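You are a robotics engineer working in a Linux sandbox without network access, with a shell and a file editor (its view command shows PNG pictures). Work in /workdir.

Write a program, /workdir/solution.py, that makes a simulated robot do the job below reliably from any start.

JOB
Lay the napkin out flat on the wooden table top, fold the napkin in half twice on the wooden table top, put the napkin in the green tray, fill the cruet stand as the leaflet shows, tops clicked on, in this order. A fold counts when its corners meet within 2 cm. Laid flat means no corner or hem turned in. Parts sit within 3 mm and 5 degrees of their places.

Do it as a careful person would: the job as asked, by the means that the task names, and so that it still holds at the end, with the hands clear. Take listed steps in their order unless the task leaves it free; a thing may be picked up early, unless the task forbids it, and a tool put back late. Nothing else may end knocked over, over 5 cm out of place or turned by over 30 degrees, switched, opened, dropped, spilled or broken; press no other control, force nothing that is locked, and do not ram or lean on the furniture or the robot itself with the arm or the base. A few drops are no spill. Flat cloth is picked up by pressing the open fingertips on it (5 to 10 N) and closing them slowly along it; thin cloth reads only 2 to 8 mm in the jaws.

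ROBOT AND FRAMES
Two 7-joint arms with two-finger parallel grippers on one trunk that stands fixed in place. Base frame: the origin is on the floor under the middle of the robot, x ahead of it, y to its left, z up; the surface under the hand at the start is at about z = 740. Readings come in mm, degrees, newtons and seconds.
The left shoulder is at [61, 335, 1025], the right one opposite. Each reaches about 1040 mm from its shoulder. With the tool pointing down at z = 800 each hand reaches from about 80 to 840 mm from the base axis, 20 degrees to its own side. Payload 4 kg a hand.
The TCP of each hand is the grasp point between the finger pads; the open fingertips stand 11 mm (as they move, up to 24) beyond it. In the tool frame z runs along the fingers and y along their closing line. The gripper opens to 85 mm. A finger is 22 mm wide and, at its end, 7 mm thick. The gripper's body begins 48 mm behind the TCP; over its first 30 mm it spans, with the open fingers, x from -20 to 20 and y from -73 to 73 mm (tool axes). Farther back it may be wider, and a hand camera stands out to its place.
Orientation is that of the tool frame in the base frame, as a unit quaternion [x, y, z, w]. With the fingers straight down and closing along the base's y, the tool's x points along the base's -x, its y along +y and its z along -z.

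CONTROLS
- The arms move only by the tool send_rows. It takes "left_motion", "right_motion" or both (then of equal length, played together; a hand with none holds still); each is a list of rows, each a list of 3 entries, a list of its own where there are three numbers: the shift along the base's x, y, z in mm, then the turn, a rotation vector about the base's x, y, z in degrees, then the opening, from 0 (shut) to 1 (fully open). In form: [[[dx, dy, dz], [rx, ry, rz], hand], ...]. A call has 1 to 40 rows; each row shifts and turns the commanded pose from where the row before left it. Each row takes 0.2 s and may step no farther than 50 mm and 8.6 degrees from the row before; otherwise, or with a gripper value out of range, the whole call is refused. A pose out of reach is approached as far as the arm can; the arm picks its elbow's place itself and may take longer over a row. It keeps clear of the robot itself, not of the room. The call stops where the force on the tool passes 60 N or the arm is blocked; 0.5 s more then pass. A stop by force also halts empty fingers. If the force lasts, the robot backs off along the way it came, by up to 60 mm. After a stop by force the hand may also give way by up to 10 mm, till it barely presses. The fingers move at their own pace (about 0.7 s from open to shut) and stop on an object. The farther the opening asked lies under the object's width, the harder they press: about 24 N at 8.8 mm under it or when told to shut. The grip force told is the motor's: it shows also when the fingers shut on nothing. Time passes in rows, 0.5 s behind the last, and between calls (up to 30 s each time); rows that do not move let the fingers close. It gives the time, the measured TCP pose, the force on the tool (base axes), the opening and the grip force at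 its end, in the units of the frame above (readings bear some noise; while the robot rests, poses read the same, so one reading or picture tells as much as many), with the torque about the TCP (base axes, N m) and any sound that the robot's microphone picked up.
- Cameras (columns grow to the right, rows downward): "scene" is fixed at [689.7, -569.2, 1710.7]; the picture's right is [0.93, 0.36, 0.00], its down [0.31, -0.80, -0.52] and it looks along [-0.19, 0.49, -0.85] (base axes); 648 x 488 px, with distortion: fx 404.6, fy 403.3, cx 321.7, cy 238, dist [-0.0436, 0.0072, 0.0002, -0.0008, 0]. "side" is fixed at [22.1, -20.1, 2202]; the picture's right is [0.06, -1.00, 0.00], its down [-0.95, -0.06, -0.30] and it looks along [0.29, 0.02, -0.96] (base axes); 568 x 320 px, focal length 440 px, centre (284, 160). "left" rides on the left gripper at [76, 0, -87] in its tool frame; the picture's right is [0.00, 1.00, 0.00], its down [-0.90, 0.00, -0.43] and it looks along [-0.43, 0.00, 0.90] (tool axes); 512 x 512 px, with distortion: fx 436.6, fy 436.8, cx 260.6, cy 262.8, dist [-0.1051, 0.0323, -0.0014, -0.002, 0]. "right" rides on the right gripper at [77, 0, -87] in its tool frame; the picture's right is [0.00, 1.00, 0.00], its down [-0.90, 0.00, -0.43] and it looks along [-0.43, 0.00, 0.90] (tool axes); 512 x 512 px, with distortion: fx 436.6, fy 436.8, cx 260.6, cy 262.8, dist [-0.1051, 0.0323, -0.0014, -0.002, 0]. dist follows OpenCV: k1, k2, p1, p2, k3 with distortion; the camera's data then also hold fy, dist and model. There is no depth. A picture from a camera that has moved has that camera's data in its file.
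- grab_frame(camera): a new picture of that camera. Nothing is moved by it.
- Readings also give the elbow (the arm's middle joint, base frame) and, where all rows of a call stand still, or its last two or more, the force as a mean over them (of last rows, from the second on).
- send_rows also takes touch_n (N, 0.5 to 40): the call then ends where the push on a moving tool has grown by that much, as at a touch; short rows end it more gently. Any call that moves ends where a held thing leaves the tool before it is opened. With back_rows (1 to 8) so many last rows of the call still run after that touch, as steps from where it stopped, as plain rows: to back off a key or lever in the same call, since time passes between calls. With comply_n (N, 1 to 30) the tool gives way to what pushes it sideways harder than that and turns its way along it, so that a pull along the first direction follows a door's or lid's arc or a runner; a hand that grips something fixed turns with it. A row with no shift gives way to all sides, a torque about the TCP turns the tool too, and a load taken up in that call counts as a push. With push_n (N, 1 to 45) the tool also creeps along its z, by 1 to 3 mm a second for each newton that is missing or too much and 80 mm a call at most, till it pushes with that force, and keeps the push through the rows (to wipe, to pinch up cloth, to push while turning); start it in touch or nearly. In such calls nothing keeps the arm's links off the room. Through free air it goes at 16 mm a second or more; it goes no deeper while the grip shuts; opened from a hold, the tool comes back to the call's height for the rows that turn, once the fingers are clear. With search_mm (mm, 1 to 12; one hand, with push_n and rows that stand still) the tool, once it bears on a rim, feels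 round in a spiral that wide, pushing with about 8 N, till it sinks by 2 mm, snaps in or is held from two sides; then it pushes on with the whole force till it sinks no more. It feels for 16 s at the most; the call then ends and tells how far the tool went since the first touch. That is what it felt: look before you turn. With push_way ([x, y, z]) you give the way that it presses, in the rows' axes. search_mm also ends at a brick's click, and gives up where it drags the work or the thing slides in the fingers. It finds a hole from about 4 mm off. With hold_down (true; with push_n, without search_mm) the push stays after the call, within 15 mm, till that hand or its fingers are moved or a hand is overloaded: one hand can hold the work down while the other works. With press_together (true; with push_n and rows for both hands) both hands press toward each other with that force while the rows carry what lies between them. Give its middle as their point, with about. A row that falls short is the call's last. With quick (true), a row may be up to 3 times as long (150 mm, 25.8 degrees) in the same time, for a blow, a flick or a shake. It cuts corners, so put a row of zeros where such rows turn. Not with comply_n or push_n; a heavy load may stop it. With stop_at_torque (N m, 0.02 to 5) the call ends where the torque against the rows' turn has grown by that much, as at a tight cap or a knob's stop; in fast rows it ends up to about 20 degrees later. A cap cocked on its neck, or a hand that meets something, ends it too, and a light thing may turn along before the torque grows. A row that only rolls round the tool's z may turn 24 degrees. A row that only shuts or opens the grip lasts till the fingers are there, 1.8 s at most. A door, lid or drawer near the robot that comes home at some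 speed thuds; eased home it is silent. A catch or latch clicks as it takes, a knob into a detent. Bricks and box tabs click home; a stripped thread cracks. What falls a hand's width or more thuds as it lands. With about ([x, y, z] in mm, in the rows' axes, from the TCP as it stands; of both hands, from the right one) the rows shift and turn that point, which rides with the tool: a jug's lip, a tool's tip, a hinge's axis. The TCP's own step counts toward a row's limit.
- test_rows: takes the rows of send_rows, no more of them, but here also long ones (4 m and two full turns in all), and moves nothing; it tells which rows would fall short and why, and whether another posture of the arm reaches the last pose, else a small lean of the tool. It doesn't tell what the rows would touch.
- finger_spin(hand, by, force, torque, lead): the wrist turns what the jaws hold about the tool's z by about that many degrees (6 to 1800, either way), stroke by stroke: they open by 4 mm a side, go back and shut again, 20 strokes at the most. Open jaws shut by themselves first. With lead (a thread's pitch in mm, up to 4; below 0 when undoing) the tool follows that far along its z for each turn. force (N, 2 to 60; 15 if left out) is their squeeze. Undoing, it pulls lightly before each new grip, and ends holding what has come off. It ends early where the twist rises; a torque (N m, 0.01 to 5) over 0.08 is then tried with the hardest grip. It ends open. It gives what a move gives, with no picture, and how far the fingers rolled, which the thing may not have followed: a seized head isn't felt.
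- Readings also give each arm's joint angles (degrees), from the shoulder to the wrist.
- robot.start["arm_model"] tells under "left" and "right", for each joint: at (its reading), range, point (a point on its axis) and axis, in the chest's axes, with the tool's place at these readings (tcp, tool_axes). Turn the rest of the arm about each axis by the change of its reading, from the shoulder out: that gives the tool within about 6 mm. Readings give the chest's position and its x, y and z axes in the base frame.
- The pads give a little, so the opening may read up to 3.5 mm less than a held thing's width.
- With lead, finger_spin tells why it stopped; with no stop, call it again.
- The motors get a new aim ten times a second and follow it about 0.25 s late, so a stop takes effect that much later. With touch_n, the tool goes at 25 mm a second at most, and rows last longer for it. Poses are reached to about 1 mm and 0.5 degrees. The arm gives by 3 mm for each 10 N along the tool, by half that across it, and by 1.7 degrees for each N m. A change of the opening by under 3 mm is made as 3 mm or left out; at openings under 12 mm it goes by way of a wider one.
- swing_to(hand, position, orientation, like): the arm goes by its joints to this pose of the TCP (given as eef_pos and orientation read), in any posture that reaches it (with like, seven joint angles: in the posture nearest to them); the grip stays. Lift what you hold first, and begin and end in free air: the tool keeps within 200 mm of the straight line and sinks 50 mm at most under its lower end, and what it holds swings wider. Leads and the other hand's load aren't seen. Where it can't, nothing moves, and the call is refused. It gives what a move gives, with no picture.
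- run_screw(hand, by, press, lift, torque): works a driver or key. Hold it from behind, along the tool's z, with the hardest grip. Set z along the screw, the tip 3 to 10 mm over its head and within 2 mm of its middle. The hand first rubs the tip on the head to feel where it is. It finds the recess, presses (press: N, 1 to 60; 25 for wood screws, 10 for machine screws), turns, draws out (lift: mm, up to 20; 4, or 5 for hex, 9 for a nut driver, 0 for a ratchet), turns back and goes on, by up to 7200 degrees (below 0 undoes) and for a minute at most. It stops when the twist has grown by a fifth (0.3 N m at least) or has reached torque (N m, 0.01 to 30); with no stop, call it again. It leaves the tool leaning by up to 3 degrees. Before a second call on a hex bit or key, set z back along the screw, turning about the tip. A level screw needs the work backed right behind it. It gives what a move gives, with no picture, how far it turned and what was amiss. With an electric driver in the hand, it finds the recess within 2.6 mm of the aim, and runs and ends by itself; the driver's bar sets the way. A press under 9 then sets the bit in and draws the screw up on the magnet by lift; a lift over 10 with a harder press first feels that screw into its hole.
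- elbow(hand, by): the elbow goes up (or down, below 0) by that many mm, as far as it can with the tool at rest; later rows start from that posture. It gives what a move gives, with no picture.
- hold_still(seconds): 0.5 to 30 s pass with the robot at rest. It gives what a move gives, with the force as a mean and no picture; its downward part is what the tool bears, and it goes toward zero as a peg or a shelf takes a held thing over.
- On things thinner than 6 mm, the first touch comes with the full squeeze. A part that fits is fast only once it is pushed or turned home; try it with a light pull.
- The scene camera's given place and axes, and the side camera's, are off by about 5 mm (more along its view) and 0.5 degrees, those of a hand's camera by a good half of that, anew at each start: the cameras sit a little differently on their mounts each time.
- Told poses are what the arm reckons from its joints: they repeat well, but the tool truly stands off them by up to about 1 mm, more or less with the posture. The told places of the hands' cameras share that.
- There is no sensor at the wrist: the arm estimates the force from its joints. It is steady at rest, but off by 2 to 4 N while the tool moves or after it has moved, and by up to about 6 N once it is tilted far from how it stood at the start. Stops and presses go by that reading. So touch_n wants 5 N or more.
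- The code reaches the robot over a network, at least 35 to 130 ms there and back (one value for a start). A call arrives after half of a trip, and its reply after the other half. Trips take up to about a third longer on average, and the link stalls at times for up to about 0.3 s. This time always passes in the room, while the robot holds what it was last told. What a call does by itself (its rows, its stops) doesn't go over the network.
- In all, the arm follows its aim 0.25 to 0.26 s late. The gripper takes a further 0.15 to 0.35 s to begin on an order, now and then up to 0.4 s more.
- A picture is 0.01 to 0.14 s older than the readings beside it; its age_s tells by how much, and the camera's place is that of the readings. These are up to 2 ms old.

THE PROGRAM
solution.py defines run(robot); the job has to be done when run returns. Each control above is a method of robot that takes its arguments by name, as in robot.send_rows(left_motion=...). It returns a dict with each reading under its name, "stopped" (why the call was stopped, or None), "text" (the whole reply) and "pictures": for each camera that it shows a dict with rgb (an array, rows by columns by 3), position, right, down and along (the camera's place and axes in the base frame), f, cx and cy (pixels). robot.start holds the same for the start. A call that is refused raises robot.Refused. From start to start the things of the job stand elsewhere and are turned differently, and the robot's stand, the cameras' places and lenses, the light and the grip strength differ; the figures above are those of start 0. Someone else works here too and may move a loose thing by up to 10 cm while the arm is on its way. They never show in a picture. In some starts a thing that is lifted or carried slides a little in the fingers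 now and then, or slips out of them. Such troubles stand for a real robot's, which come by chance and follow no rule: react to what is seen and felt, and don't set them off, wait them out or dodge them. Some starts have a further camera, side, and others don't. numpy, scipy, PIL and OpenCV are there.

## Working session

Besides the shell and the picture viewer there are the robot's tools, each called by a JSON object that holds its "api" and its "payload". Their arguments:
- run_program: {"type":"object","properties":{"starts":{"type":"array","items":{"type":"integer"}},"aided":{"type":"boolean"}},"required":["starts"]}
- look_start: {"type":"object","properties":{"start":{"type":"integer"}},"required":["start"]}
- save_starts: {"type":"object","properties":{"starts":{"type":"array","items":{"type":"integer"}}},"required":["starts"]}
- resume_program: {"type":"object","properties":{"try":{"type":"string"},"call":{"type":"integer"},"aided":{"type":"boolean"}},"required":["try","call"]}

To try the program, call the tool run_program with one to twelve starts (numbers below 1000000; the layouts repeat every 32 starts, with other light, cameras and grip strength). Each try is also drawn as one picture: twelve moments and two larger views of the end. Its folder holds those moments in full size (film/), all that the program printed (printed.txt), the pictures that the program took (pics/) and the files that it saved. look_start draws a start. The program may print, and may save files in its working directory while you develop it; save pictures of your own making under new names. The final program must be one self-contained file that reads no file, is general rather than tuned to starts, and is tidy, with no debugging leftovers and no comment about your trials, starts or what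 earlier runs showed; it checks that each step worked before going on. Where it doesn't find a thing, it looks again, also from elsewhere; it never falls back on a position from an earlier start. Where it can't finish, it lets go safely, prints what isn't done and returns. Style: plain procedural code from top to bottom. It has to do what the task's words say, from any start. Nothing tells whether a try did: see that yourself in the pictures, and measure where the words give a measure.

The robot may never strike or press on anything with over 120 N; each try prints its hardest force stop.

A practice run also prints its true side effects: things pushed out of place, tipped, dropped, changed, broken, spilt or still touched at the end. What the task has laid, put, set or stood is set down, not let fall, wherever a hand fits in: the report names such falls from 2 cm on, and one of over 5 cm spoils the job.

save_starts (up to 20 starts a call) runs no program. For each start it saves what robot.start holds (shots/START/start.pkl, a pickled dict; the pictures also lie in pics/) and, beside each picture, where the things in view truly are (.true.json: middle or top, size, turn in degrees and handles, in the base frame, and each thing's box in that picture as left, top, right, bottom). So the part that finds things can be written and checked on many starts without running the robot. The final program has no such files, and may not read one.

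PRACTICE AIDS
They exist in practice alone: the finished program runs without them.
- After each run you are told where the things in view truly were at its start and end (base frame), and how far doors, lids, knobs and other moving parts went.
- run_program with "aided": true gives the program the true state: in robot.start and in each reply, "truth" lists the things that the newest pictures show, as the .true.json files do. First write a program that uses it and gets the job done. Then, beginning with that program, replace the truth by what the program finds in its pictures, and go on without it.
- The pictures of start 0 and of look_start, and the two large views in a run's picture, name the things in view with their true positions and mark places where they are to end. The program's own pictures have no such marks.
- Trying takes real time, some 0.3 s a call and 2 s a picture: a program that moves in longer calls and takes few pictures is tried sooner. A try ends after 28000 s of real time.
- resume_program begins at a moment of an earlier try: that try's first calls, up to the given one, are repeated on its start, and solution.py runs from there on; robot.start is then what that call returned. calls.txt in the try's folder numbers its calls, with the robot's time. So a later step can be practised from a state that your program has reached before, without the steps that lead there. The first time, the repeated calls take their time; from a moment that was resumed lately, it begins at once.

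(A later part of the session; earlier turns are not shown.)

```bash
cd /workdir; wc -l dev/p[0-9]*.py; cat dev/p6_cloth.py
```

```text
   257 dev/p0_core.py
   134 dev/p1_look.py
   154 dev/p2_room.py
   228 dev/p3_find.py
   170 dev/p4_survey.py
   368 dev/p5_parts.py
   105 dev/p6_cloth.py
   553 dev/p7_napkin.py
    35 dev/p8_job.py
    11 dev/p9_run.py
  2015 total


# ---------------------------------------------------------------- seeing the napkin

# The napkin's side, its stripes and the narrower stripe along each hem.
NAPKIN, STRIPE, HEM_STRIPE = 312.0, 14.65, 9.5


def napkin_shape(pictures, middle, z=TABLE + 1):
    """The napkin as seen from straight above: its outline, anticlockwise, and its cells of one mm. None if not in view."""
    red, places = plan_view(pictures, "red", middle, 360, z, 1)
    free = on_table(places)
    red = (free & (red > 0.5)).astype(np.uint8)
    checks = cv2.morphologyEx(red, cv2.MORPH_CLOSE, disc(31))
    cloth, pale = (plan_view(pictures, name, middle, 360, z, 1)[0] for name in ("cloth", "paleness"))
    cloth = (cloth > 0.5) & (pale > 0.7 * np.median(np.r_[pale[red > 0], 0]))
    rim = cv2.dilate(red, disc(31)) & cloth & (board_distance(places[..., :2]) > 1)
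    count, labels, sizes, _ = cv2.connectedComponentsWithStats(cv2.morphologyEx(checks | rim, cv2.MORPH_OPEN, disc(5)))
    if count < 2 or sizes[1:, cv2.CC_STAT_AREA].max() < 5000:
        return None
    mask = ndimage.binary_fill_holes(labels == 1 + np.argmax(sizes[1:, cv2.CC_STAT_AREA]))
    border = max(cv2.findContours(mask.astype(np.uint8), cv2.RETR_EXTERNAL, cv2.CHAIN_APPROX_NONE)[0], key=len)[:, 0]
    line = ndimage.gaussian_filter1d(places[border[:, 1], border[:, 0], :2], 1.5, axis=0, mode="wrap")
    if cv2.contourArea(line.astype(np.float32), oriented=True) < 0:
        line = line[::-1]
    return {"outline": line, "cells": places[mask][:, :2], "depth": ndimage.distance_transform_edt(mask)[mask]}


def corner_match(picture, values, sigma):
    """How well corners (x, y, heading of the first hem) match, for each colouring of the stripes at their two hems."""
    steps = np.arange(2.0, 39.0, 3.0)
    patch = np.stack(np.meshgrid(steps, steps, indexing="ij"), -1).reshape(-1, 2)
    stripes = np.floor((patch - HEM_STRIPE) / STRIPE)
    patterns = np.array([np.array([0.0, 0.4, 1.0])[((stripes + 1 + reds) % 2).sum(1).astype(int)]
                         for reds in ((0, 0), (0, 1), (1, 0), (1, 1))])
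    hems = [np.vstack([np.c_[steps, 0 * steps + side], np.c_[0 * steps + side, steps]]) for side in (2.0, -2.0)]
    frames = turn(np.outer(values[:, 2], -UP))[:, :2]
    redness, inside, outside = (
        sample(softened(picture, name, sigma / 2), project(picture, np.c_[values[:, :2], 0 * values[:, 0] + TABLE + 2][:, None] + points @ frames))
        for name, points in (("redness", patch), ("cloth", hems[0]), ("cloth", hems[1])))
    redness, patterns = (layer - layer.mean(1, keepdims=True) for layer in (redness, patterns))
    likeness = redness @ patterns.T / np.outer(np.linalg.norm(redness, axis=1) + 0.1, np.linalg.norm(patterns, axis=1))
    return likeness * np.maximum((inside - outside).mean(1, keepdims=True), 0)


def corner_near(picture, point, yaw, reach):
    """The best match for a corner of the napkin near a point: its place, its two hems, their colours and its score."""
    guesses = grid_about(point, reach, 3, yaw + np.arange(-20, 21, 5))
    values, score = best_fit(lambda values, sigma: corner_match(picture, values, sigma).max(1), guesses, [1.5, 1.5, 3])
    second_is_red, first_is_red = divmod(int(corner_match(picture, values[None], 1.0).argmax()), 2)
    return {"point": values[:2], "hems": direction(values[2] + np.array([0, 90])).T, "red": (first_is_red, second_is_red), "score": score}


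def true_corners(shape):
    """The corners of the outline, each with how well it has the stripes of the napkin's own corners."""
    line = shape["outline"]
    ahead, behind = (np.roll(line, step, axis=0) - line for step in (-22, 22))
    angle = (heading(behind.T) - heading(ahead.T)) % 360
    sharpest = np.nonzero((angle == ndimage.minimum_filter1d(angle, 31, mode="wrap")) & (angle < 135))[0]
    return [corner_near(shape["picture"], line[index], heading(ahead[index]) + angle[index] / 2 - 45, 6) for index in sharpest]


def as_rectangle(shape):
    """Straight lines through the outline's four sides: their corners, anticlockwise from the near right, their lengths and its worst stray."""
    line = shape["outline"]
    corners = cv2.boxPoints(cv2.minAreaRect(line.astype(np.float32))).astype(float)
    corners = corners[np.argsort(heading((corners - corners.mean(0)).T))]
    for _ in range(3):
        sides = []
        for first, second in zip(corners, np.roll(corners, -1, axis=0)):
            along = unit(second - first)
            share, off = (line - first) @ along / distance(first, second), (line - first) @ [-along[1], along[0]]
            near = line[(share > 0.08) & (share < 0.92) & (np.abs(off) < 40)]
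            vx, vy, x, y = cv2.fitLine(np.vstack([near, first, second]).astype(np.float32), cv2.DIST_HUBER, 2, 0.01, 0.01)[:, 0]
            sides.append([vy, -vx, vy * x - vx * y])
        corners = np.array([np.linalg.lstsq(pair[:, :2], pair[:, 2], rcond=None)[0]
                            for pair in np.stack([np.roll(sides, 1, axis=0), sides], 1)])
    stray = max(abs(cv2.pointPolygonTest(corners.astype(np.float32), point.tolist(), True)) for point in line[::3])
    gaps = np.linalg.norm(line[:, None] - corners, axis=2).min(0)
    return corners, np.linalg.norm(np.roll(corners, -1, axis=0) - corners, axis=1), max(stray, gaps.max() - 3)


def open_share(shape):
    return len(shape["cells"]) / NAPKIN ** 2


def nothing_turned_in(shape):
    """Whether the spread napkin shows its own corners and hems. Opposite hems differ in colour; one turned in shows the wrong one."""
    rough = as_rectangle(shape)[0]
    corners = [corner_near(shape["picture"], point, heading(after - point), 9) for point, after in zip(rough, np.roll(rough, -1, axis=0))]
    points, reds = (np.array([corner[key] for corner in corners]) for key in ("point", "red"))
    colours_fit = all(reds[:, 0] == np.roll(reds[:, 1], -1)) and all(reds[:, 0] != np.roll(reds[:, 0], 2))
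    dent = max(cv2.pointPolygonTest(points.astype(np.float32), point.tolist(), True) for point in shape["outline"][::3])
    shortest = np.linalg.norm(points - np.roll(points, 1, axis=0), axis=1).min()
    return colours_fit and min(corner["score"] for corner in corners) > 0.22 and dent < 11 and shortest > NAPKIN - 16


def hem_middle(picture, first, second):
    """The napkin's own middle on the side from one corner to the next: the nearest place where its stripes change."""
    along, middle = unit(second - first), (first + second) / 2
    offsets, depths = np.arange(-2 * STRIPE, 2 * STRIPE, 0.5), np.arange(3, 3 + 2 * STRIPE)
    places = at_height(middle, TABLE + 1) + offsets[:, None, None] * at_height(along, 0) + depths[:, None] * np.cross(UP, at_height(along, 0))
    profile = sample(softened(picture, "redness", 0.5), project(picture, places)).mean(1)
    reddest = np.angle((profile - profile.mean()) @ np.exp(1j * np.pi * offsets / STRIPE)) * STRIPE / np.pi
    return middle + along * wrap(reddest + STRIPE / 2, STRIPE)
```

```bash
cd /workdir; cat dev/p7_napkin.py
```

```text
# ---------------------------------------------------------------- handling the napkin

SIDE = {"left": 1, "right": -1}
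FINGERS = 24.0
# Where the fingers pinch a corner: along the hem between the hands, and in from it.
CORNER_PINCH = [37.0, 15.0]
PINCH_WIDTH = 44
# The corners of a fold have to lie closer together than this, as the outline shows them.
CORNERS_MEET = 18.0
# How the flap's hinge runs to the hem when the strip's end is stood up, and the least that the jaws read on two layers.
FLAP_ANGLE, TWO_LAYERS = 60.0, 1.4
# The heading, from the tray's own, along which the napkin is drawn in: near the tray's diagonal, but clear of the leaflet.
TRAY_APPROACH = 122.0
MOST_PASSES, MOST_FOLDS = 20, 8


def near_edge():
    return state["board"]["foot"][0] + TABLE_MIDDLE[0] - TABLE_SIZE[0] / 2


def work_middle():
    """The middle of the free strip between the board, the tray, the leaflet and the table's near edge."""
    board, tray = state["board"]["foot"], state["tray"]
    tray_side = tray["foot"][1] - TRAY[0] / np.sqrt(2) * np.cos(np.radians(abs(wrap(tray["yaw"], 90)) - 45))
    y = (board[1] + BOARD[1] / 2 + tray_side) / 2
    x = max(470.0, near_edge() + NAPKIN / 2 + 55)
    far_hem = np.array([(NAPKIN / 2 + 40, side * NAPKIN / 2, TABLE) for side in (1, -1)])
    while local(state["leaflet"], far_hem + [x, y, 0])[:, 0].max() > 0:
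        x -= 4
    return np.array([x, y])


def see_napkin(place, z=TABLE + 1):
    """The whole napkin as the left camera sees it from above; it is searched for if it is not at the place."""
    if distance(position("right"), REST["right"]) > 5:
        rest("right")
    elsewhere = [work_middle() + offset for offset in ((0, 0), (0, 300), (0, -200))]
    for _ in range(7):
        picture = view_from("left", place - [45, 0], 520, 0.0)
        shape = napkin_shape([picture], place, z)
        if shape is None:
            place = elsewhere[0]
            elsewhere = elsewhere[1:] + [place]
            continue
        shape["picture"] = picture
        middle = (shape["outline"].min(0) + shape["outline"].max(0)) / 2
        around = np.c_[shape["outline"], 0 * shape["outline"][:, 0] + z][:, None] + np.mgrid[-9:10:18, -9:10:18, :1].reshape(3, -1).T
        if distance(middle, place) < 25 or distance(middle, place) < 90 and sample(picture["clear"], project(picture, around)).min() > 0.5:
            return shape
        place = middle
    raise Unfinished("the napkin was not found")


def tip_pose(hand, tip, yaw, pitch=0.0, roll=0.0, fingers=FINGERS):
    """The pose with the fingertips' lowest edge at a point, leaning as much more as the arm's reach asks."""
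    way = outward = direction(bearing(hand, tip))
    if abs(direction(yaw) @ outward) > 0.6 and tip[2] < TABLE + 40:
        way = direction(yaw)
    elif tip[0] < 420 and tip[2] > TABLE + 120 and distance(tip, SHOULDER[hand]) < 520:
        way = direction(0)
    for more in sorted(range(-48, 49, 2), key=abs) + [0]:
        axes = tool_axes(yaw, direction(yaw) * pitch + direction(yaw + 90) * roll + way * more)
        point = tip - axes[:, 2] * fingers + UP * 11 * abs(axes[2, 0])
        if wrist_in_range(hand, point, axes):
            break
    return point, axes


def pair_at(middle, z, angle, span, turns, fingers=FINGERS, lag=0.0):
    """Poses of both hands, `span` apart on a line that runs toward the left one; turns are (yaw off the line, pitch, roll).

    The right hand keeps `lag` nearer to the cloth's free end: lower while it hangs, behind once it lies.
    """
    lower = np.clip(z - TABLE - 6, 0, lag)
    offsets = {"left": np.zeros(3), "right": -at_height(direction(angle - 90) * (lag - lower), lower)}
    return {hand: tip_pose(hand, at_height(middle + direction(angle) * SIDE[hand] * span / 2, z) + offsets[hand],
                           angle + turns[hand][0], *turns[hand][1:], fingers=fingers) for hand in turns}


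def gap_between(poses, width):
    balls = hand_balls(width)
    left, right = (poses[hand][0] + balls[:, :3] @ poses[hand][1].T for hand in HANDS)
    return float((np.linalg.norm(left[:, None] - right, axis=2) - balls[:, 3] - balls[:, 3:]).min())


def strain(hand, pose, width):
    """How awkward a pose is for an arm: its lean, its wrist's turn and how near it comes to things."""
    yaw, lean = yaw_and_lean(pose[1])
    swing = abs(wrap(yaw - bearing(hand, pose[0])))
    return (np.linalg.norm(lean) / 12 + max(swing - 130, 0) ** 2 / 150 + max(5 - hand_room([pose], width), 0)
            + 50 * (not wrist_in_range(hand, *pose)))


def plan_pair(stages, span, yaws, width, roll=0.0):
    """The least awkward turns for both hands through stages (middle, z, angle), the first of them on the cloth, and their cost."""
    options = {hand: [] for hand in HANDS}
    for hand in HANDS:
        for yaw in yaws[hand]:
            for pitch in range(-24, 25, 6):
                turns = (yaw, pitch, roll * np.sin(np.radians(yaw + 90)))
                poses = [pair_at(*stage, span, {hand: turns})[hand] for stage in stages]
                askew = abs(poses[0][1][2, 1]) * 57 - abs(roll)
                cost = np.mean([strain(hand, pose, width * (pose is poses[0])) for pose in poses]) + abs(askew)
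                options[hand].append((cost, turns, poses))
    plans = [(left[0] + right[0] + max(38 - min(gap_between(dict(zip(HANDS, poses)), width) for poses in zip(left[2], right[2])), 0) / 4,
              {"left": left[1], "right": right[1]}) for left in options["left"] for right in options["right"]]
    return min(plans, key=lambda plan: plan[0])


def come_over(poses, width, height):
    """Brings the hands to a height over poses, round each other and the things. False if the arms cannot get there."""
    over = {hand: (point + UP * height, axes) for hand, (point, axes) in poses.items()}
    ways = []
    for hand in poses:
        state["grip"][hand] = width
        raise_elbow(hand)
    for level, aside in ((0, 0), (910, 0), (910, 70), (910, 150), (980, 150), (980, 240)):
        stops = [{hand: eased(hand, at_height(point + [0, SIDE[hand] * aside, 0], max(point[2], level)), axes)
                  for hand, (point, axes) in ends.items()}
                 for ends in ({hand: (position(hand), orientation(hand)) for hand in poses}, over)]
        paths = route(stops + [over], 42)
        room = min(hand_room(path, width) for path in paths.values())
        if len(poses) == 2:
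            room = min(room, *(gap_between(dict(zip(paths, both)), width) - 30 for both in zip(*paths.values())))
        ways.append((-min(room, 12) // 3, len(ways), paths))
    for _, _, paths in sorted(ways):
        if in_reach({hand: paths[hand] + [poses[hand]] for hand in poses}):
            return not follow(paths)
    return False


def holding(hands=HANDS):
    return all(opening(hand) > 0.7 for hand in hands)


def clear_off(hands=HANDS):
    """Opens the fingers a little and lifts them off the cloth."""
    set_grip(hands, [12, 24])
    follow(path_to({hand: eased(hand, position(hand) + UP * 90, orientation(hand)) for hand in hands}, 25))


def slide_fingers(ways, widths, force):
    """Takes pressed fingers through openings while each hand moves its way by half of the change, so one finger stays put."""
    start = state["grip"][next(iter(ways))]
    steps = np.abs(np.diff([start, *widths])) / 2
    state["grip"].update({hand: float(widths[-1]) for hand in ways})
    send({f"{hand}_motion": [[[*(way * step).tolist(), 0.0], [0.0, 0.0, 0.0], float(width) / FULL_OPENING]
                             for step, width in zip(steps, widths)] for hand, way in ways.items()}, push_n=force)


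def pinch_up(poses, width, way=np.zeros(2), force=8):
    """Presses the open fingertips on the cloth under them and closes them along it."""
    hands = list(poses)
    follow(path_to({hand: (point - axes[:, 2] * 6, axes) for hand, (point, axes) in poses.items()}, 8), touch_n=12)
    set_grip(hands, [width] * (force - 1), push_n=force)
    slide_fingers({hand: way for hand in hands}, np.linspace(width, 0, 6)[1:], force - 1)
    shift(hands, UP * 12, 10)


def pinch(poses, width, way=np.zeros(2)):
    """Pinches the cloth at the poses. True if each hand then holds it; if not, all have let go."""
    if not come_over(poses, width, 50):
        return False
    pinch_up(poses, width, way)
    held = holding(poses)
    if not held:
        clear_off(list(poses))
    return held


def lay_down(start, end, floor, hang, angle, span, turns, lag=0.0):
    """Lowers hanging cloth along a curve that brushes its hem back on the table and keeps it drawn out behind the hands."""
    shares = np.linspace(0, 1, int(distance(start, end) / 13))
    heights = floor + 6 + hang * (1 - shares ** 1.6) + 24 * np.maximum(1 - shares / 0.2, 0) ** 2
    stops = [pair_at(start + (end - start) * share, z, angle, span, turns, lag=lag) for share, z in zip(shares, heights)]
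    follow(route(stops[:1], 20))
    if follow(route(stops[1:])):
        follow(route(stops[-1:], 15), touch_n=15)


def plain_spots(shape):
    """Places on the napkin where both fingertips land on cloth, with room for the hand."""
    cells = shape["cells"][shape["depth"] >= min(26, 0.7 * shape["depth"].max())][::7]
    room = room_at(np.c_[cells, np.zeros(len(cells)) + TABLE + 10], ["tray"])
    return cells[room >= min(50, room.max())]


def outermost_spots(shape):
    spots = plain_spots(shape)
    return np.unique(spots[np.argmax(spots @ direction(np.arange(0, 360, 30)), axis=0)], axis=0)


def fetch_napkin(shape, aside=0.0):
    """Lifts the napkin by one end off whatever it lies on and lays it lengthwise in the free strip."""
    middle, ways = work_middle() + [0, aside], []
    for spot in outermost_spots(shape):
        in_tray = np.abs(local(state["tray"], at_height(spot, 0))[:2]).max() < TRAY[0] / 2
        tip = at_height(spot, floor_at(spot) + 5 * in_tray)
        outward = distance(spot, shape["cells"].mean(0)) / 20 + state["random"].normal()
        ways += [(strain(hand, tip_pose(hand, tip, yaw), 44) + (hand == "right") + abs(yaw) / 200 - outward, hand, tip, yaw)
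                 for hand in HANDS for yaw in range(-90, 91, 30)]
    _, hand, tip, yaw = min(ways, key=lambda way: way[0])
    state["dropped"] = []
    if hand == "right":
        rest("left")
    if pinch({hand: tip_pose(hand, tip, yaw)}, 44):
        turns, start, end = {hand: (0.0, 0.0, 0.0)}, middle + [165, 0], np.array([max(middle[0] - 180, 290), middle[1]])
        lifted = tip[:2] + (shape["cells"].mean(0) - tip[:2]) * 0.6
        follow(route([{hand: tip_pose(hand, at_height(lifted, TABLE + 370), yaw)}, pair_at(start, TABLE + 370, 0, 0, turns)], 35))
        lay_down(start, end, TABLE + 6, 345, 0, 0, turns)
        clear_off([hand])


def corner_hold(corner, hem):
    along, inward = corner["hems"][hem], corner["hems"][1 - hem]
    return {"point": corner["point"] + along * CORNER_PINCH[0] + inward * CORNER_PINCH[1], "along": along, "inward": inward,
            "corner": corner}


def known_corners(shape):
    """The napkin's own corners in view. One that a hand has just set down is crumpled, but known from before."""
    corners = true_corners(shape)
    for place, earlier in state["dropped"]:
        corner = min(corners, key=lambda corner: distance(corner["point"], place), default=None)
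        if corner and distance(corner["point"], place) < 32 and earlier["score"] > corner["score"]:
            corner.update(red=earlier["red"], score=max(corner["score"], earlier["score"] - 0.08))
    return sorted((corner for corner in corners if corner["score"] > 0.27), key=lambda corner: -corner["score"])[:5]


def ways_to_hold(shape):
    """Pairs of places to lift the napkin by, with their worth: best are two of its corners that share a hem."""
    corners, spots = known_corners(shape), [{"point": spot} for spot in outermost_spots(shape)]
    ways = [(distance(first["point"], second["point"]) / 900, first, second) for index, first in enumerate(spots) for second in spots[:index]]
    for index, first in enumerate(corners):
        for spot in spots:
            hem = int(np.argmax(first["hems"] @ (spot["point"] - first["point"])))
            ways.append((first["score"] - 0.3 + first["hems"][hem] @ (spot["point"] - first["point"]) / 800, corner_hold(first, hem), spot))
        for second in corners[:index]:
            between = second["point"] - first["point"]
            for mine, its in ((0, 1), (1, 0), (0, 0), (1, 1)):
                stripes_fit = first["red"][mine] == second["red"][its] and first["red"][1 - mine] != second["red"][1 - its]
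                facing = (first["hems"][mine] - second["hems"][its]) @ unit(between) / 2
                straight = facing > 0.93 and np.linalg.norm(between) > 255
                if np.linalg.norm(between) < NAPKIN + 12 and (stripes_fit or straight):
                    worth = first["score"] + second["score"] + (0.3 + open_share(shape) ** 2) * facing + 0.2 * (mine != its) - 0.4 * (not stripes_fit) - 0.3
                    ways.append((worth, corner_hold(first, mine), corner_hold(second, its)))
    return [way for way in ways if distance(way[1]["point"], way[2]["point"]) > 135]


def plan_spreading(left, right):
    """How the hands pinch at two places and which way they then draw the napkin out, and the cost of it."""
    between = left["point"] - right["point"]
    plan = {"middle": (left["point"] + right["point"]) / 2, "angle": heading(between), "span": np.linalg.norm(between), "off": {},
            "holds": {"left": left, "right": right}}
    yaws, bulk = {}, 0.0
    for hand, hold in zip(HANDS, (left, right)):
        along = hold.get("along", -SIDE[hand] * unit(between))
        swing = wrap(heading(along) + SIDE[hand] * 90 - bearing(hand, hold["point"]))
        plan["off"][hand] = np.clip(swing, -135, 135) - swing
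        yaws[hand] = [bearing(hand, hold["point"]) + np.clip(swing, -135, 135) - plan["angle"]]
        bulk += hold.get("inward", np.zeros(2)) @ direction(heading(along) + SIDE[hand] * 90)
    plan["way"] = 1 if bulk < -0.5 else -1
    plan["z"] = max(floor_at(left["point"]), floor_at(right["point"]))
    cost, plan["turns"] = plan_pair([(plan["middle"], plan["z"], plan["angle"])], plan["span"], yaws, PINCH_WIDTH)
    crossed = max(abs(wrap(plan["angle"] - 90)) - 95, 0)
    return cost + sum(map(abs, plan["off"].values())) / 12 + crossed / 8 + 2 * (plan["way"] < 0), plan


def choose_holds(shape, boldness):
    """The best plan to spread the napkin, or None; the bolder, the more of a chance the lesser ones get."""
    ways = [(worth + boldness * state["random"].normal(), first, second) for worth, first, second in ways_to_hold(shape)]
    plans = []
    for worth, first, second in sorted(ways, key=lambda way: -way[0])[:24]:
        for holds in ((first, second), (second, first)):
            if holds[0]["point"][1] > holds[1]["point"][1] - 90 and all(cost > -worth for cost, _ in plans):
                cost, plan = plan_spreading(*holds)
                plans += [(cost / 15 - worth, plan)] * int(cost < 14)
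    return min(plans, key=lambda entry: entry[0])[1] if plans else None


def spread(plan):
    """Lifts the napkin by two places, draws it taut and lays it down again. False if the hands found no hold."""
    span, turns, way = plan["span"], plan["turns"], plan["way"]
    if not pinch(pair_at(plan["middle"], plan["z"], plan["angle"], span, turns), PINCH_WIDTH):
        return False
    (x, y), angle = work_middle(), 90 + wrap(plan["angle"] - 90)
    end = x + NAPKIN / 2 - CORNER_PINCH[1] if way > 0 else max(near_edge() + 34, 245)
    start = max(end - 390, 235) if way > 0 else min(end + 390, x + NAPKIN / 2 + 5)
    start, end = np.array([start, y]), np.array([end, y])
    level = {hand: np.array([plan["off"][hand] - 90, 0.0, 0.0]) for hand in HANDS}
    stops = [pair_at(plan["middle"], TABLE + 110, angle, span - 12, turns)]
    for share in (0.25, 0.5, 0.75, 1.0):
        blend = {hand: level[hand] + (1 - share) * (turns[hand] + np.array([plan["angle"] - angle, 0, 0]) - level[hand]) for hand in HANDS}
        stops.append(pair_at(plan["middle"] + ([x, y] - plan["middle"]) * share, TABLE + min(110 + 330 * share, 335),
                             angle + (90 - angle) * share, min(span - 12, span + (205 - span) * share), blend))
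    follow(route(stops, 35))
    tips = [position(hand) + orientation(hand)[:, 2] * FINGERS for hand in HANDS]
    wide = np.arange(3.0, (276 - distance(*tips)) / 2, 3.0)
    if len(wide) and holding():
        follow({hand: [(position(hand) + [0, SIDE[hand] * step, 0], orientation(hand)) for step in wide] for hand in HANDS}, touch_n=6)
    span = distance(*(position(hand) + orientation(hand)[:, 2] * FINGERS for hand in HANDS)) - 4
    lay_down(start, end, TABLE, 284, 90, span, level)
    if span < 255:
        set_grip(HANDS, [0] * 4, push_n=4)
        slide_fingers({hand: np.array([0.0, SIDE[hand]]) for hand in HANDS}, [13, 28, *[PINCH_WIDTH] * 3], 4)
    clear_off()
    state["dropped"] = [(end + [way * CORNER_PINCH[1], SIDE[hand] * (span / 2 + 40)], hold["corner"])
                        for hand, hold in plan["holds"].items() if "corner" in hold]
    return True


def both_ways(stages, span, yaws, width, roll=0.0):
    """The better of the two ways to share out the ends of a line: its cost, stages and turns."""
    plans = []
    for flip in (0, 180):
        turned = [(middle, z, angle + flip) for middle, z, angle in stages]
        crossed = max(abs(wrap(turned[0][2] - 90)) - 95, 0)
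        if crossed < 45:
            cost, turns = plan_pair(turned, span, dict.fromkeys(HANDS, yaws), width, roll * (1 - flip / 90))
            plans.append((cost + crossed / 8, turned, turns))
    return min(plans, key=lambda plan: plan[0])


def smooth(shape, corners):
    """Draws ridges out of the spread napkin with the open fingertips of both hands, wherever it lies too narrow."""
    pulls = 0
    for first, second, third, fourth in (corners, np.roll(corners, -1, axis=0)):
        for share in (0.18, 0.82):
            ends = [shape["outline"][np.argmin(np.linalg.norm(shape["outline"] - a - (b - a) * share, axis=1))]
                    for a, b in ((fourth, third), (first, second))]
            width, middle = distance(*ends), np.mean(ends, axis=0)
            if width > NAPKIN - 7:
                continue
            _, ((_, _, angle),), turns = both_ways([(middle, TABLE, heading(ends[0] - ends[1]))], width - 64, (0, 180), FULL_OPENING)
            over, on = (pair_at(middle, TABLE + up, angle, width - 2 * inset, turns, fingertip_reach(FULL_OPENING))
                        for up, inset in ((20, 32), (4, 12)))
            if come_over(over, FULL_OPENING, 25):
                follow(route([over, on], 10))
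                set_grip(HANDS, [FULL_OPENING] * 4, push_n=5)
                step = at_height(direction(angle), 0) * (NAPKIN + 4 - width) / 10
                follow({hand: [(position(hand) + SIDE[hand] * step * count, orientation(hand)) for count in range(1, 6)] for hand in HANDS}, push_n=4)
                shift(HANDS, UP * 45, 25)
                pulls += 1
    return pulls


def on_free_wood(shape):
    line = np.c_[shape["outline"], np.zeros(len(shape["outline"])) + TABLE]
    return board_distance(line[:, :2]).min() > -1 and room_at(line).min() > -3


def lay_flat():
    """Works on the napkin until it lies flat on the wood: it is smoothed while that helps, and else spread anew."""
    state["dropped"] = []
    before = misses = passes = 0
    while passes < MOST_PASSES:
        shape = see_napkin(work_middle())
        corners, sides, stray = as_rectangle(shape)
        share = open_share(shape)
        if before + 0.015 < share < 0.975 and sides.min() > NAPKIN - 60 and stray < 30 and smooth(shape, corners):
            before = share
            continue
        if share > 0.955 and nothing_turned_in(shape) and on_free_wood(shape):
            return shape
        before, passes = 0, passes + 1
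        plan = misses < 2 and choose_holds(shape, 0.04 * min(passes - 1, 4) + 0.12 * misses)
        if plan:
            misses = 0 if spread(plan) else misses + 1
        else:
            fetch_napkin(shape)
            misses = 0
    raise Unfinished("the napkin could not be laid flat")


def folded_to(shape, length, width):
    """Whether the napkin's outline has the size that even layers give."""
    _, sides, stray = as_rectangle(shape)
    excess = np.sort(sides) - [width, width, length, length]
    return stray < 15 and excess.min() > -16 and excess.max() < 14


def corners_meet(shape, loose=0):
    """Whether the twice folded napkin has its corners together. Those that lie apart jut from the outline as steps."""
    corners = np.roll(as_rectangle(shape)[0], -loose, axis=0)
    line = shape["outline"][np.linalg.norm(shape["outline"] - corners[0], axis=1) < 60]
    steps = line[np.argmax(line @ direction(heading(corners[0] - corners[2]) + np.array([-31, 31])), axis=0)] if len(line) else corners[:2]
    return folded_to(shape, NAPKIN / 2, NAPKIN / 2) and distance(*steps) < CORNERS_MEET


def leaning(hand, tip, yaw, lean):
    """The pose with the fingertips at a point and as much of a lean as the arm's reach allows."""
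    for share in np.linspace(1, 0, 13):
        axes = tool_axes(yaw, lean * share)
        if wrist_in_range(hand, tip - axes[:, 2] * FINGERS, axes):
            return tip - axes[:, 2] * FINGERS, axes
    return tip_pose(hand, tip, yaw)


def fingertips(hand):
    return position(hand) + orientation(hand)[:, 2] * FINGERS


def fold_first(shape):
    """Lifts the flat napkin by its midline and lays it down toward the left, so that the halves lie on each other.

    The left hand keeps hold of the crease's far end. Returns the strip's corners and that hand's pitch on the cloth, or None.
    """
    middle, corners = work_middle(), as_rectangle(shape)[0]
    far, near = (hem_middle(shape["picture"], *corners[pair]) for pair in ([1, 2], [3, 0]))
    centre, span, angle = (far + near) / 2, distance(far, near) - 32, heading(far - near)
    start, end = middle - [0, 145], middle + [0, 120]
    stages = [(centre, TABLE, angle), (start, TABLE + 165, 0), (end, TABLE, 0)]
    _, turns = plan_pair(stages, span, {"left": (0,), "right": (0, 180)}, 38)
    if not pinch(pair_at(*stages[0], span, turns), 38):
        return None
    pitch = yaw_and_lean(orientation("left"))[1] @ direction(angle)
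    follow(route([pair_at(centre - [0, 30], TABLE + 170, angle, span, turns)], 20))
    lay_down(start, end, TABLE, 135, 0, span * 1.02, turns)
    clear_off(["right"])
    move("right", *tip_pose("right", at_height(middle - [60, 130], TABLE + 200), 0))
    strip = napkin_shape([view_from("right", middle - [70, 40], 470, 0.0)], middle + [0, 60])
    if strip and holding(["left"]):
        strip["outline"] = strip["outline"][np.linalg.norm(strip["outline"] - fingertips("left")[:2], axis=1) > 45]
        corners, sides, _ = as_rectangle(strip)
        if np.abs(sides - [NAPKIN, NAPKIN / 2] * 2).max() < 14:
            return corners, pitch
    clear_off(["left"])
    return None


def take_loose_corners(angle, pitch):
    """The left hand stands the strip's far end up as a flap, and the right hand takes both of its loose corners by their faces."""
    hinge, outward, held = direction(angle + 180 - FLAP_ANGLE), direction(angle + 90 - FLAP_ANGLE), fingertips("left")[:2]
    yaw, height = angle - FLAP_ANGLE, 97.0
    foot = held - outward * height
    stops = [{"left": leaning("left", at_height(foot + outward * height * direction(90 * share)[0], TABLE + 6 + height * direction(90 * share)[1]),
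                              angle - FLAP_ANGLE * share, -hinge * (FLAP_ANGLE + pitch) * share)} for share in (1 / 3, 2 / 3, 1)]
    flap = stops[-1]["left"][1] @ turn([0, -pitch, 0])
    point, axes = leaning("right", at_height(foot, TABLE + 6 + height) + flap @ [-10, -8, 122], yaw, hinge * 25)
    state["grip"]["right"] = 60
    if travel("right", *eased("right", point - axes[:, 2] * 70 + UP * 40, axes)):
        return False
    follow(route(stops, 15))
    for deeper in (0, 8):
        follow(route([{"right": (point + axes[:, 2] * depth, axes)} for depth in (-50, deeper)], 15))
        set_grip(["right"], [40, 20, 10, 0, 0])
        if opening("right") > TWO_LAYERS:
            return True
        set_grip(["right"], [60])
    return False


def fold_second(corners, pitch):
    """Carries the strip's far end over to its near end, along a line that neither drags the lower half nor rolls the crease."""
    angle = heading(corners[1] - corners[0])
    along, across = direction(angle), direction(angle + 90)
    if take_loose_corners(angle, pitch):
        span = np.linalg.norm(fingertips("left") - fingertips("right")) - 2
        stops = []
        for far, z, yaw, outward, back in ((150, 138, -90, 58, 0), (90, 78, -130, 50, 18), (25, 17, -165, 38, 35), (10, 11, -170, 35, 35)):
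            right = at_height(corners[0] + along * far + across * 15, TABLE + z)
            stops.append({"left": leaning("left", right + at_height(across * span - along * 3, 0), angle + yaw, -across * outward),
                          "right": leaning("right", right, angle - 90, along * back + across * outward / 6)})
        follow(route(stops, 16))
    set_grip(HANDS, [8, 14])
    follow(path_to({hand: (position(hand) - orientation(hand)[:, 2] * 35, orientation(hand)) for hand in HANDS}, 10))
    clear_off()
    for hand in HANDS:
        rest(hand)
    return see_napkin(corners[0] + (along + across) * NAPKIN / 4)


def locate_tray():
    """Fixes the tray's place from above; it is looked for from farther off if it is not where it was."""
    for away, reach in ((490, 30), (600, 150), (660, 150)):
        near = state["tray"]["foot"][:2]
        tray = find_patch([view_from("left", near, away, 0.0)], "tray", TRAY, TABLE + TRAY[2] - 2, near, reach, range(-45, 45, 5))
        if tray["score"] > 0.45:
            state["tray"] = tray
            return
    raise Unfinished("the tray was not found")


def slide_to_tray(shape):
    """Slides the folded napkin under pressing fingertips until its closed corner points into the tray."""
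    corners, ahead = as_rectangle(shape)[0], wrap(state["tray"]["yaw"], 90) + TRAY_APPROACH
    goal, angle = state["tray"]["foot"][:2] - direction(ahead) * 275, ahead - heading(corners[2] - corners[0])
    while room_at(at_height(goal + direction(ahead - 90) * NAPKIN / 2.8, TABLE), ["tray"]) < 15:
        goal[0] -= 5
    start, end = (tip_pose("left", at_height(place, TABLE + 14), yaw, fingers=fingertip_reach(FULL_OPENING))
                  for place, yaw in ((corners.mean(0), -angle), (goal, 0)))
    if come_over({"left": start}, FULL_OPENING, 20):
        move("left", *start, speed=10)
        set_grip(["left"], [FULL_OPENING] * 6, push_n=5)
        move("left", at_height(end[0], position("left")[2]), end[1], speed=12, push_n=5)
        shift(["left"], UP * 60, 25)
    return see_napkin(goal)


def put_in_tray(shape):
    """Takes the closed corner with one finger on the napkin and one beyond it, and draws it in straight and low over the rim."""
    corners, middle, square = as_rectangle(shape)[0], state["tray"]["foot"][:2], wrap(state["tray"]["yaw"], 90)
    closed = min(corners, key=lambda corner: distance(corner, middle))
    ahead, width, inset = heading(closed - corners.mean(0)), 60, 50
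    start, end = closed - direction(ahead) * inset, middle + direction(square + 137) * 76
    pose = tip_pose("left", at_height(start + direction(ahead) * width / 2, TABLE + 2), ahead - 90, 0, -3, fingertip_reach(width))
    if not pinch({"left": pose}, width, -direction(ahead)):
        return see_napkin(corners.mean(0))
    follow(route([{"left": leaning("left", at_height(start + (end - start) * share, TABLE + z), ahead + (square + 131 - ahead) * share - 90,
                                   -direction(ahead) * back)}
                  for share, z, back in ((0.06, 45, 12), (0.2, 58, 20), (0.45, 58, 20), (0.7, 55, 20), (1, 14, 20))], 14))
    set_grip(["left"], [13, 25, 37, 37])
    withdraw("left", 80)
    return see_napkin(middle, TABLE + 9)


def in_tray(shape):
    line = np.c_[shape["outline"], np.zeros(len(shape["outline"]))]
    return np.abs(local(state["tray"], line)[:, :2]).max() < TRAY[0] / 2 - 6


def uncover_stand():
    """Takes the napkin off the stand, if it lies on it."""
    for _ in range(3):
        shape = see_napkin(work_middle() - [0, 60])
        if "stand" in state:
            top = state["stand"]["foot"] + np.mgrid[-55:56:5, -55:56:5, 26:27].reshape(3, -1).T @ turn([0, 0, -state["stand"]["yaw"]])
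            if sample(softened(shape["picture"], "red", 1.0), project(shape["picture"], top)).mean() < 0.04:
                return
        fetch_napkin(shape, 70)
        rest("left")
        survey(["stand"])


def do_napkin():
    """A fold whose corners do not meet is shaken out and made anew."""
    for _ in range(MOST_FOLDS):
        strip = fold_first(lay_flat())
        if not strip:
            continue
        shape = fold_second(*strip)
        if not corners_meet(shape):
            continue
        locate_tray()
        shape = slide_to_tray(see_napkin(shape["cells"].mean(0)))
        for _ in range(3):
            if distance(shape["cells"].mean(0), state["tray"]["foot"]) > TRAY[0]:
                shape = put_in_tray(shape)
        if in_tray(shape) and corners_meet(shape, 1):
            return
    raise Unfinished("the napkin could not be folded neatly and put in the tray")
```

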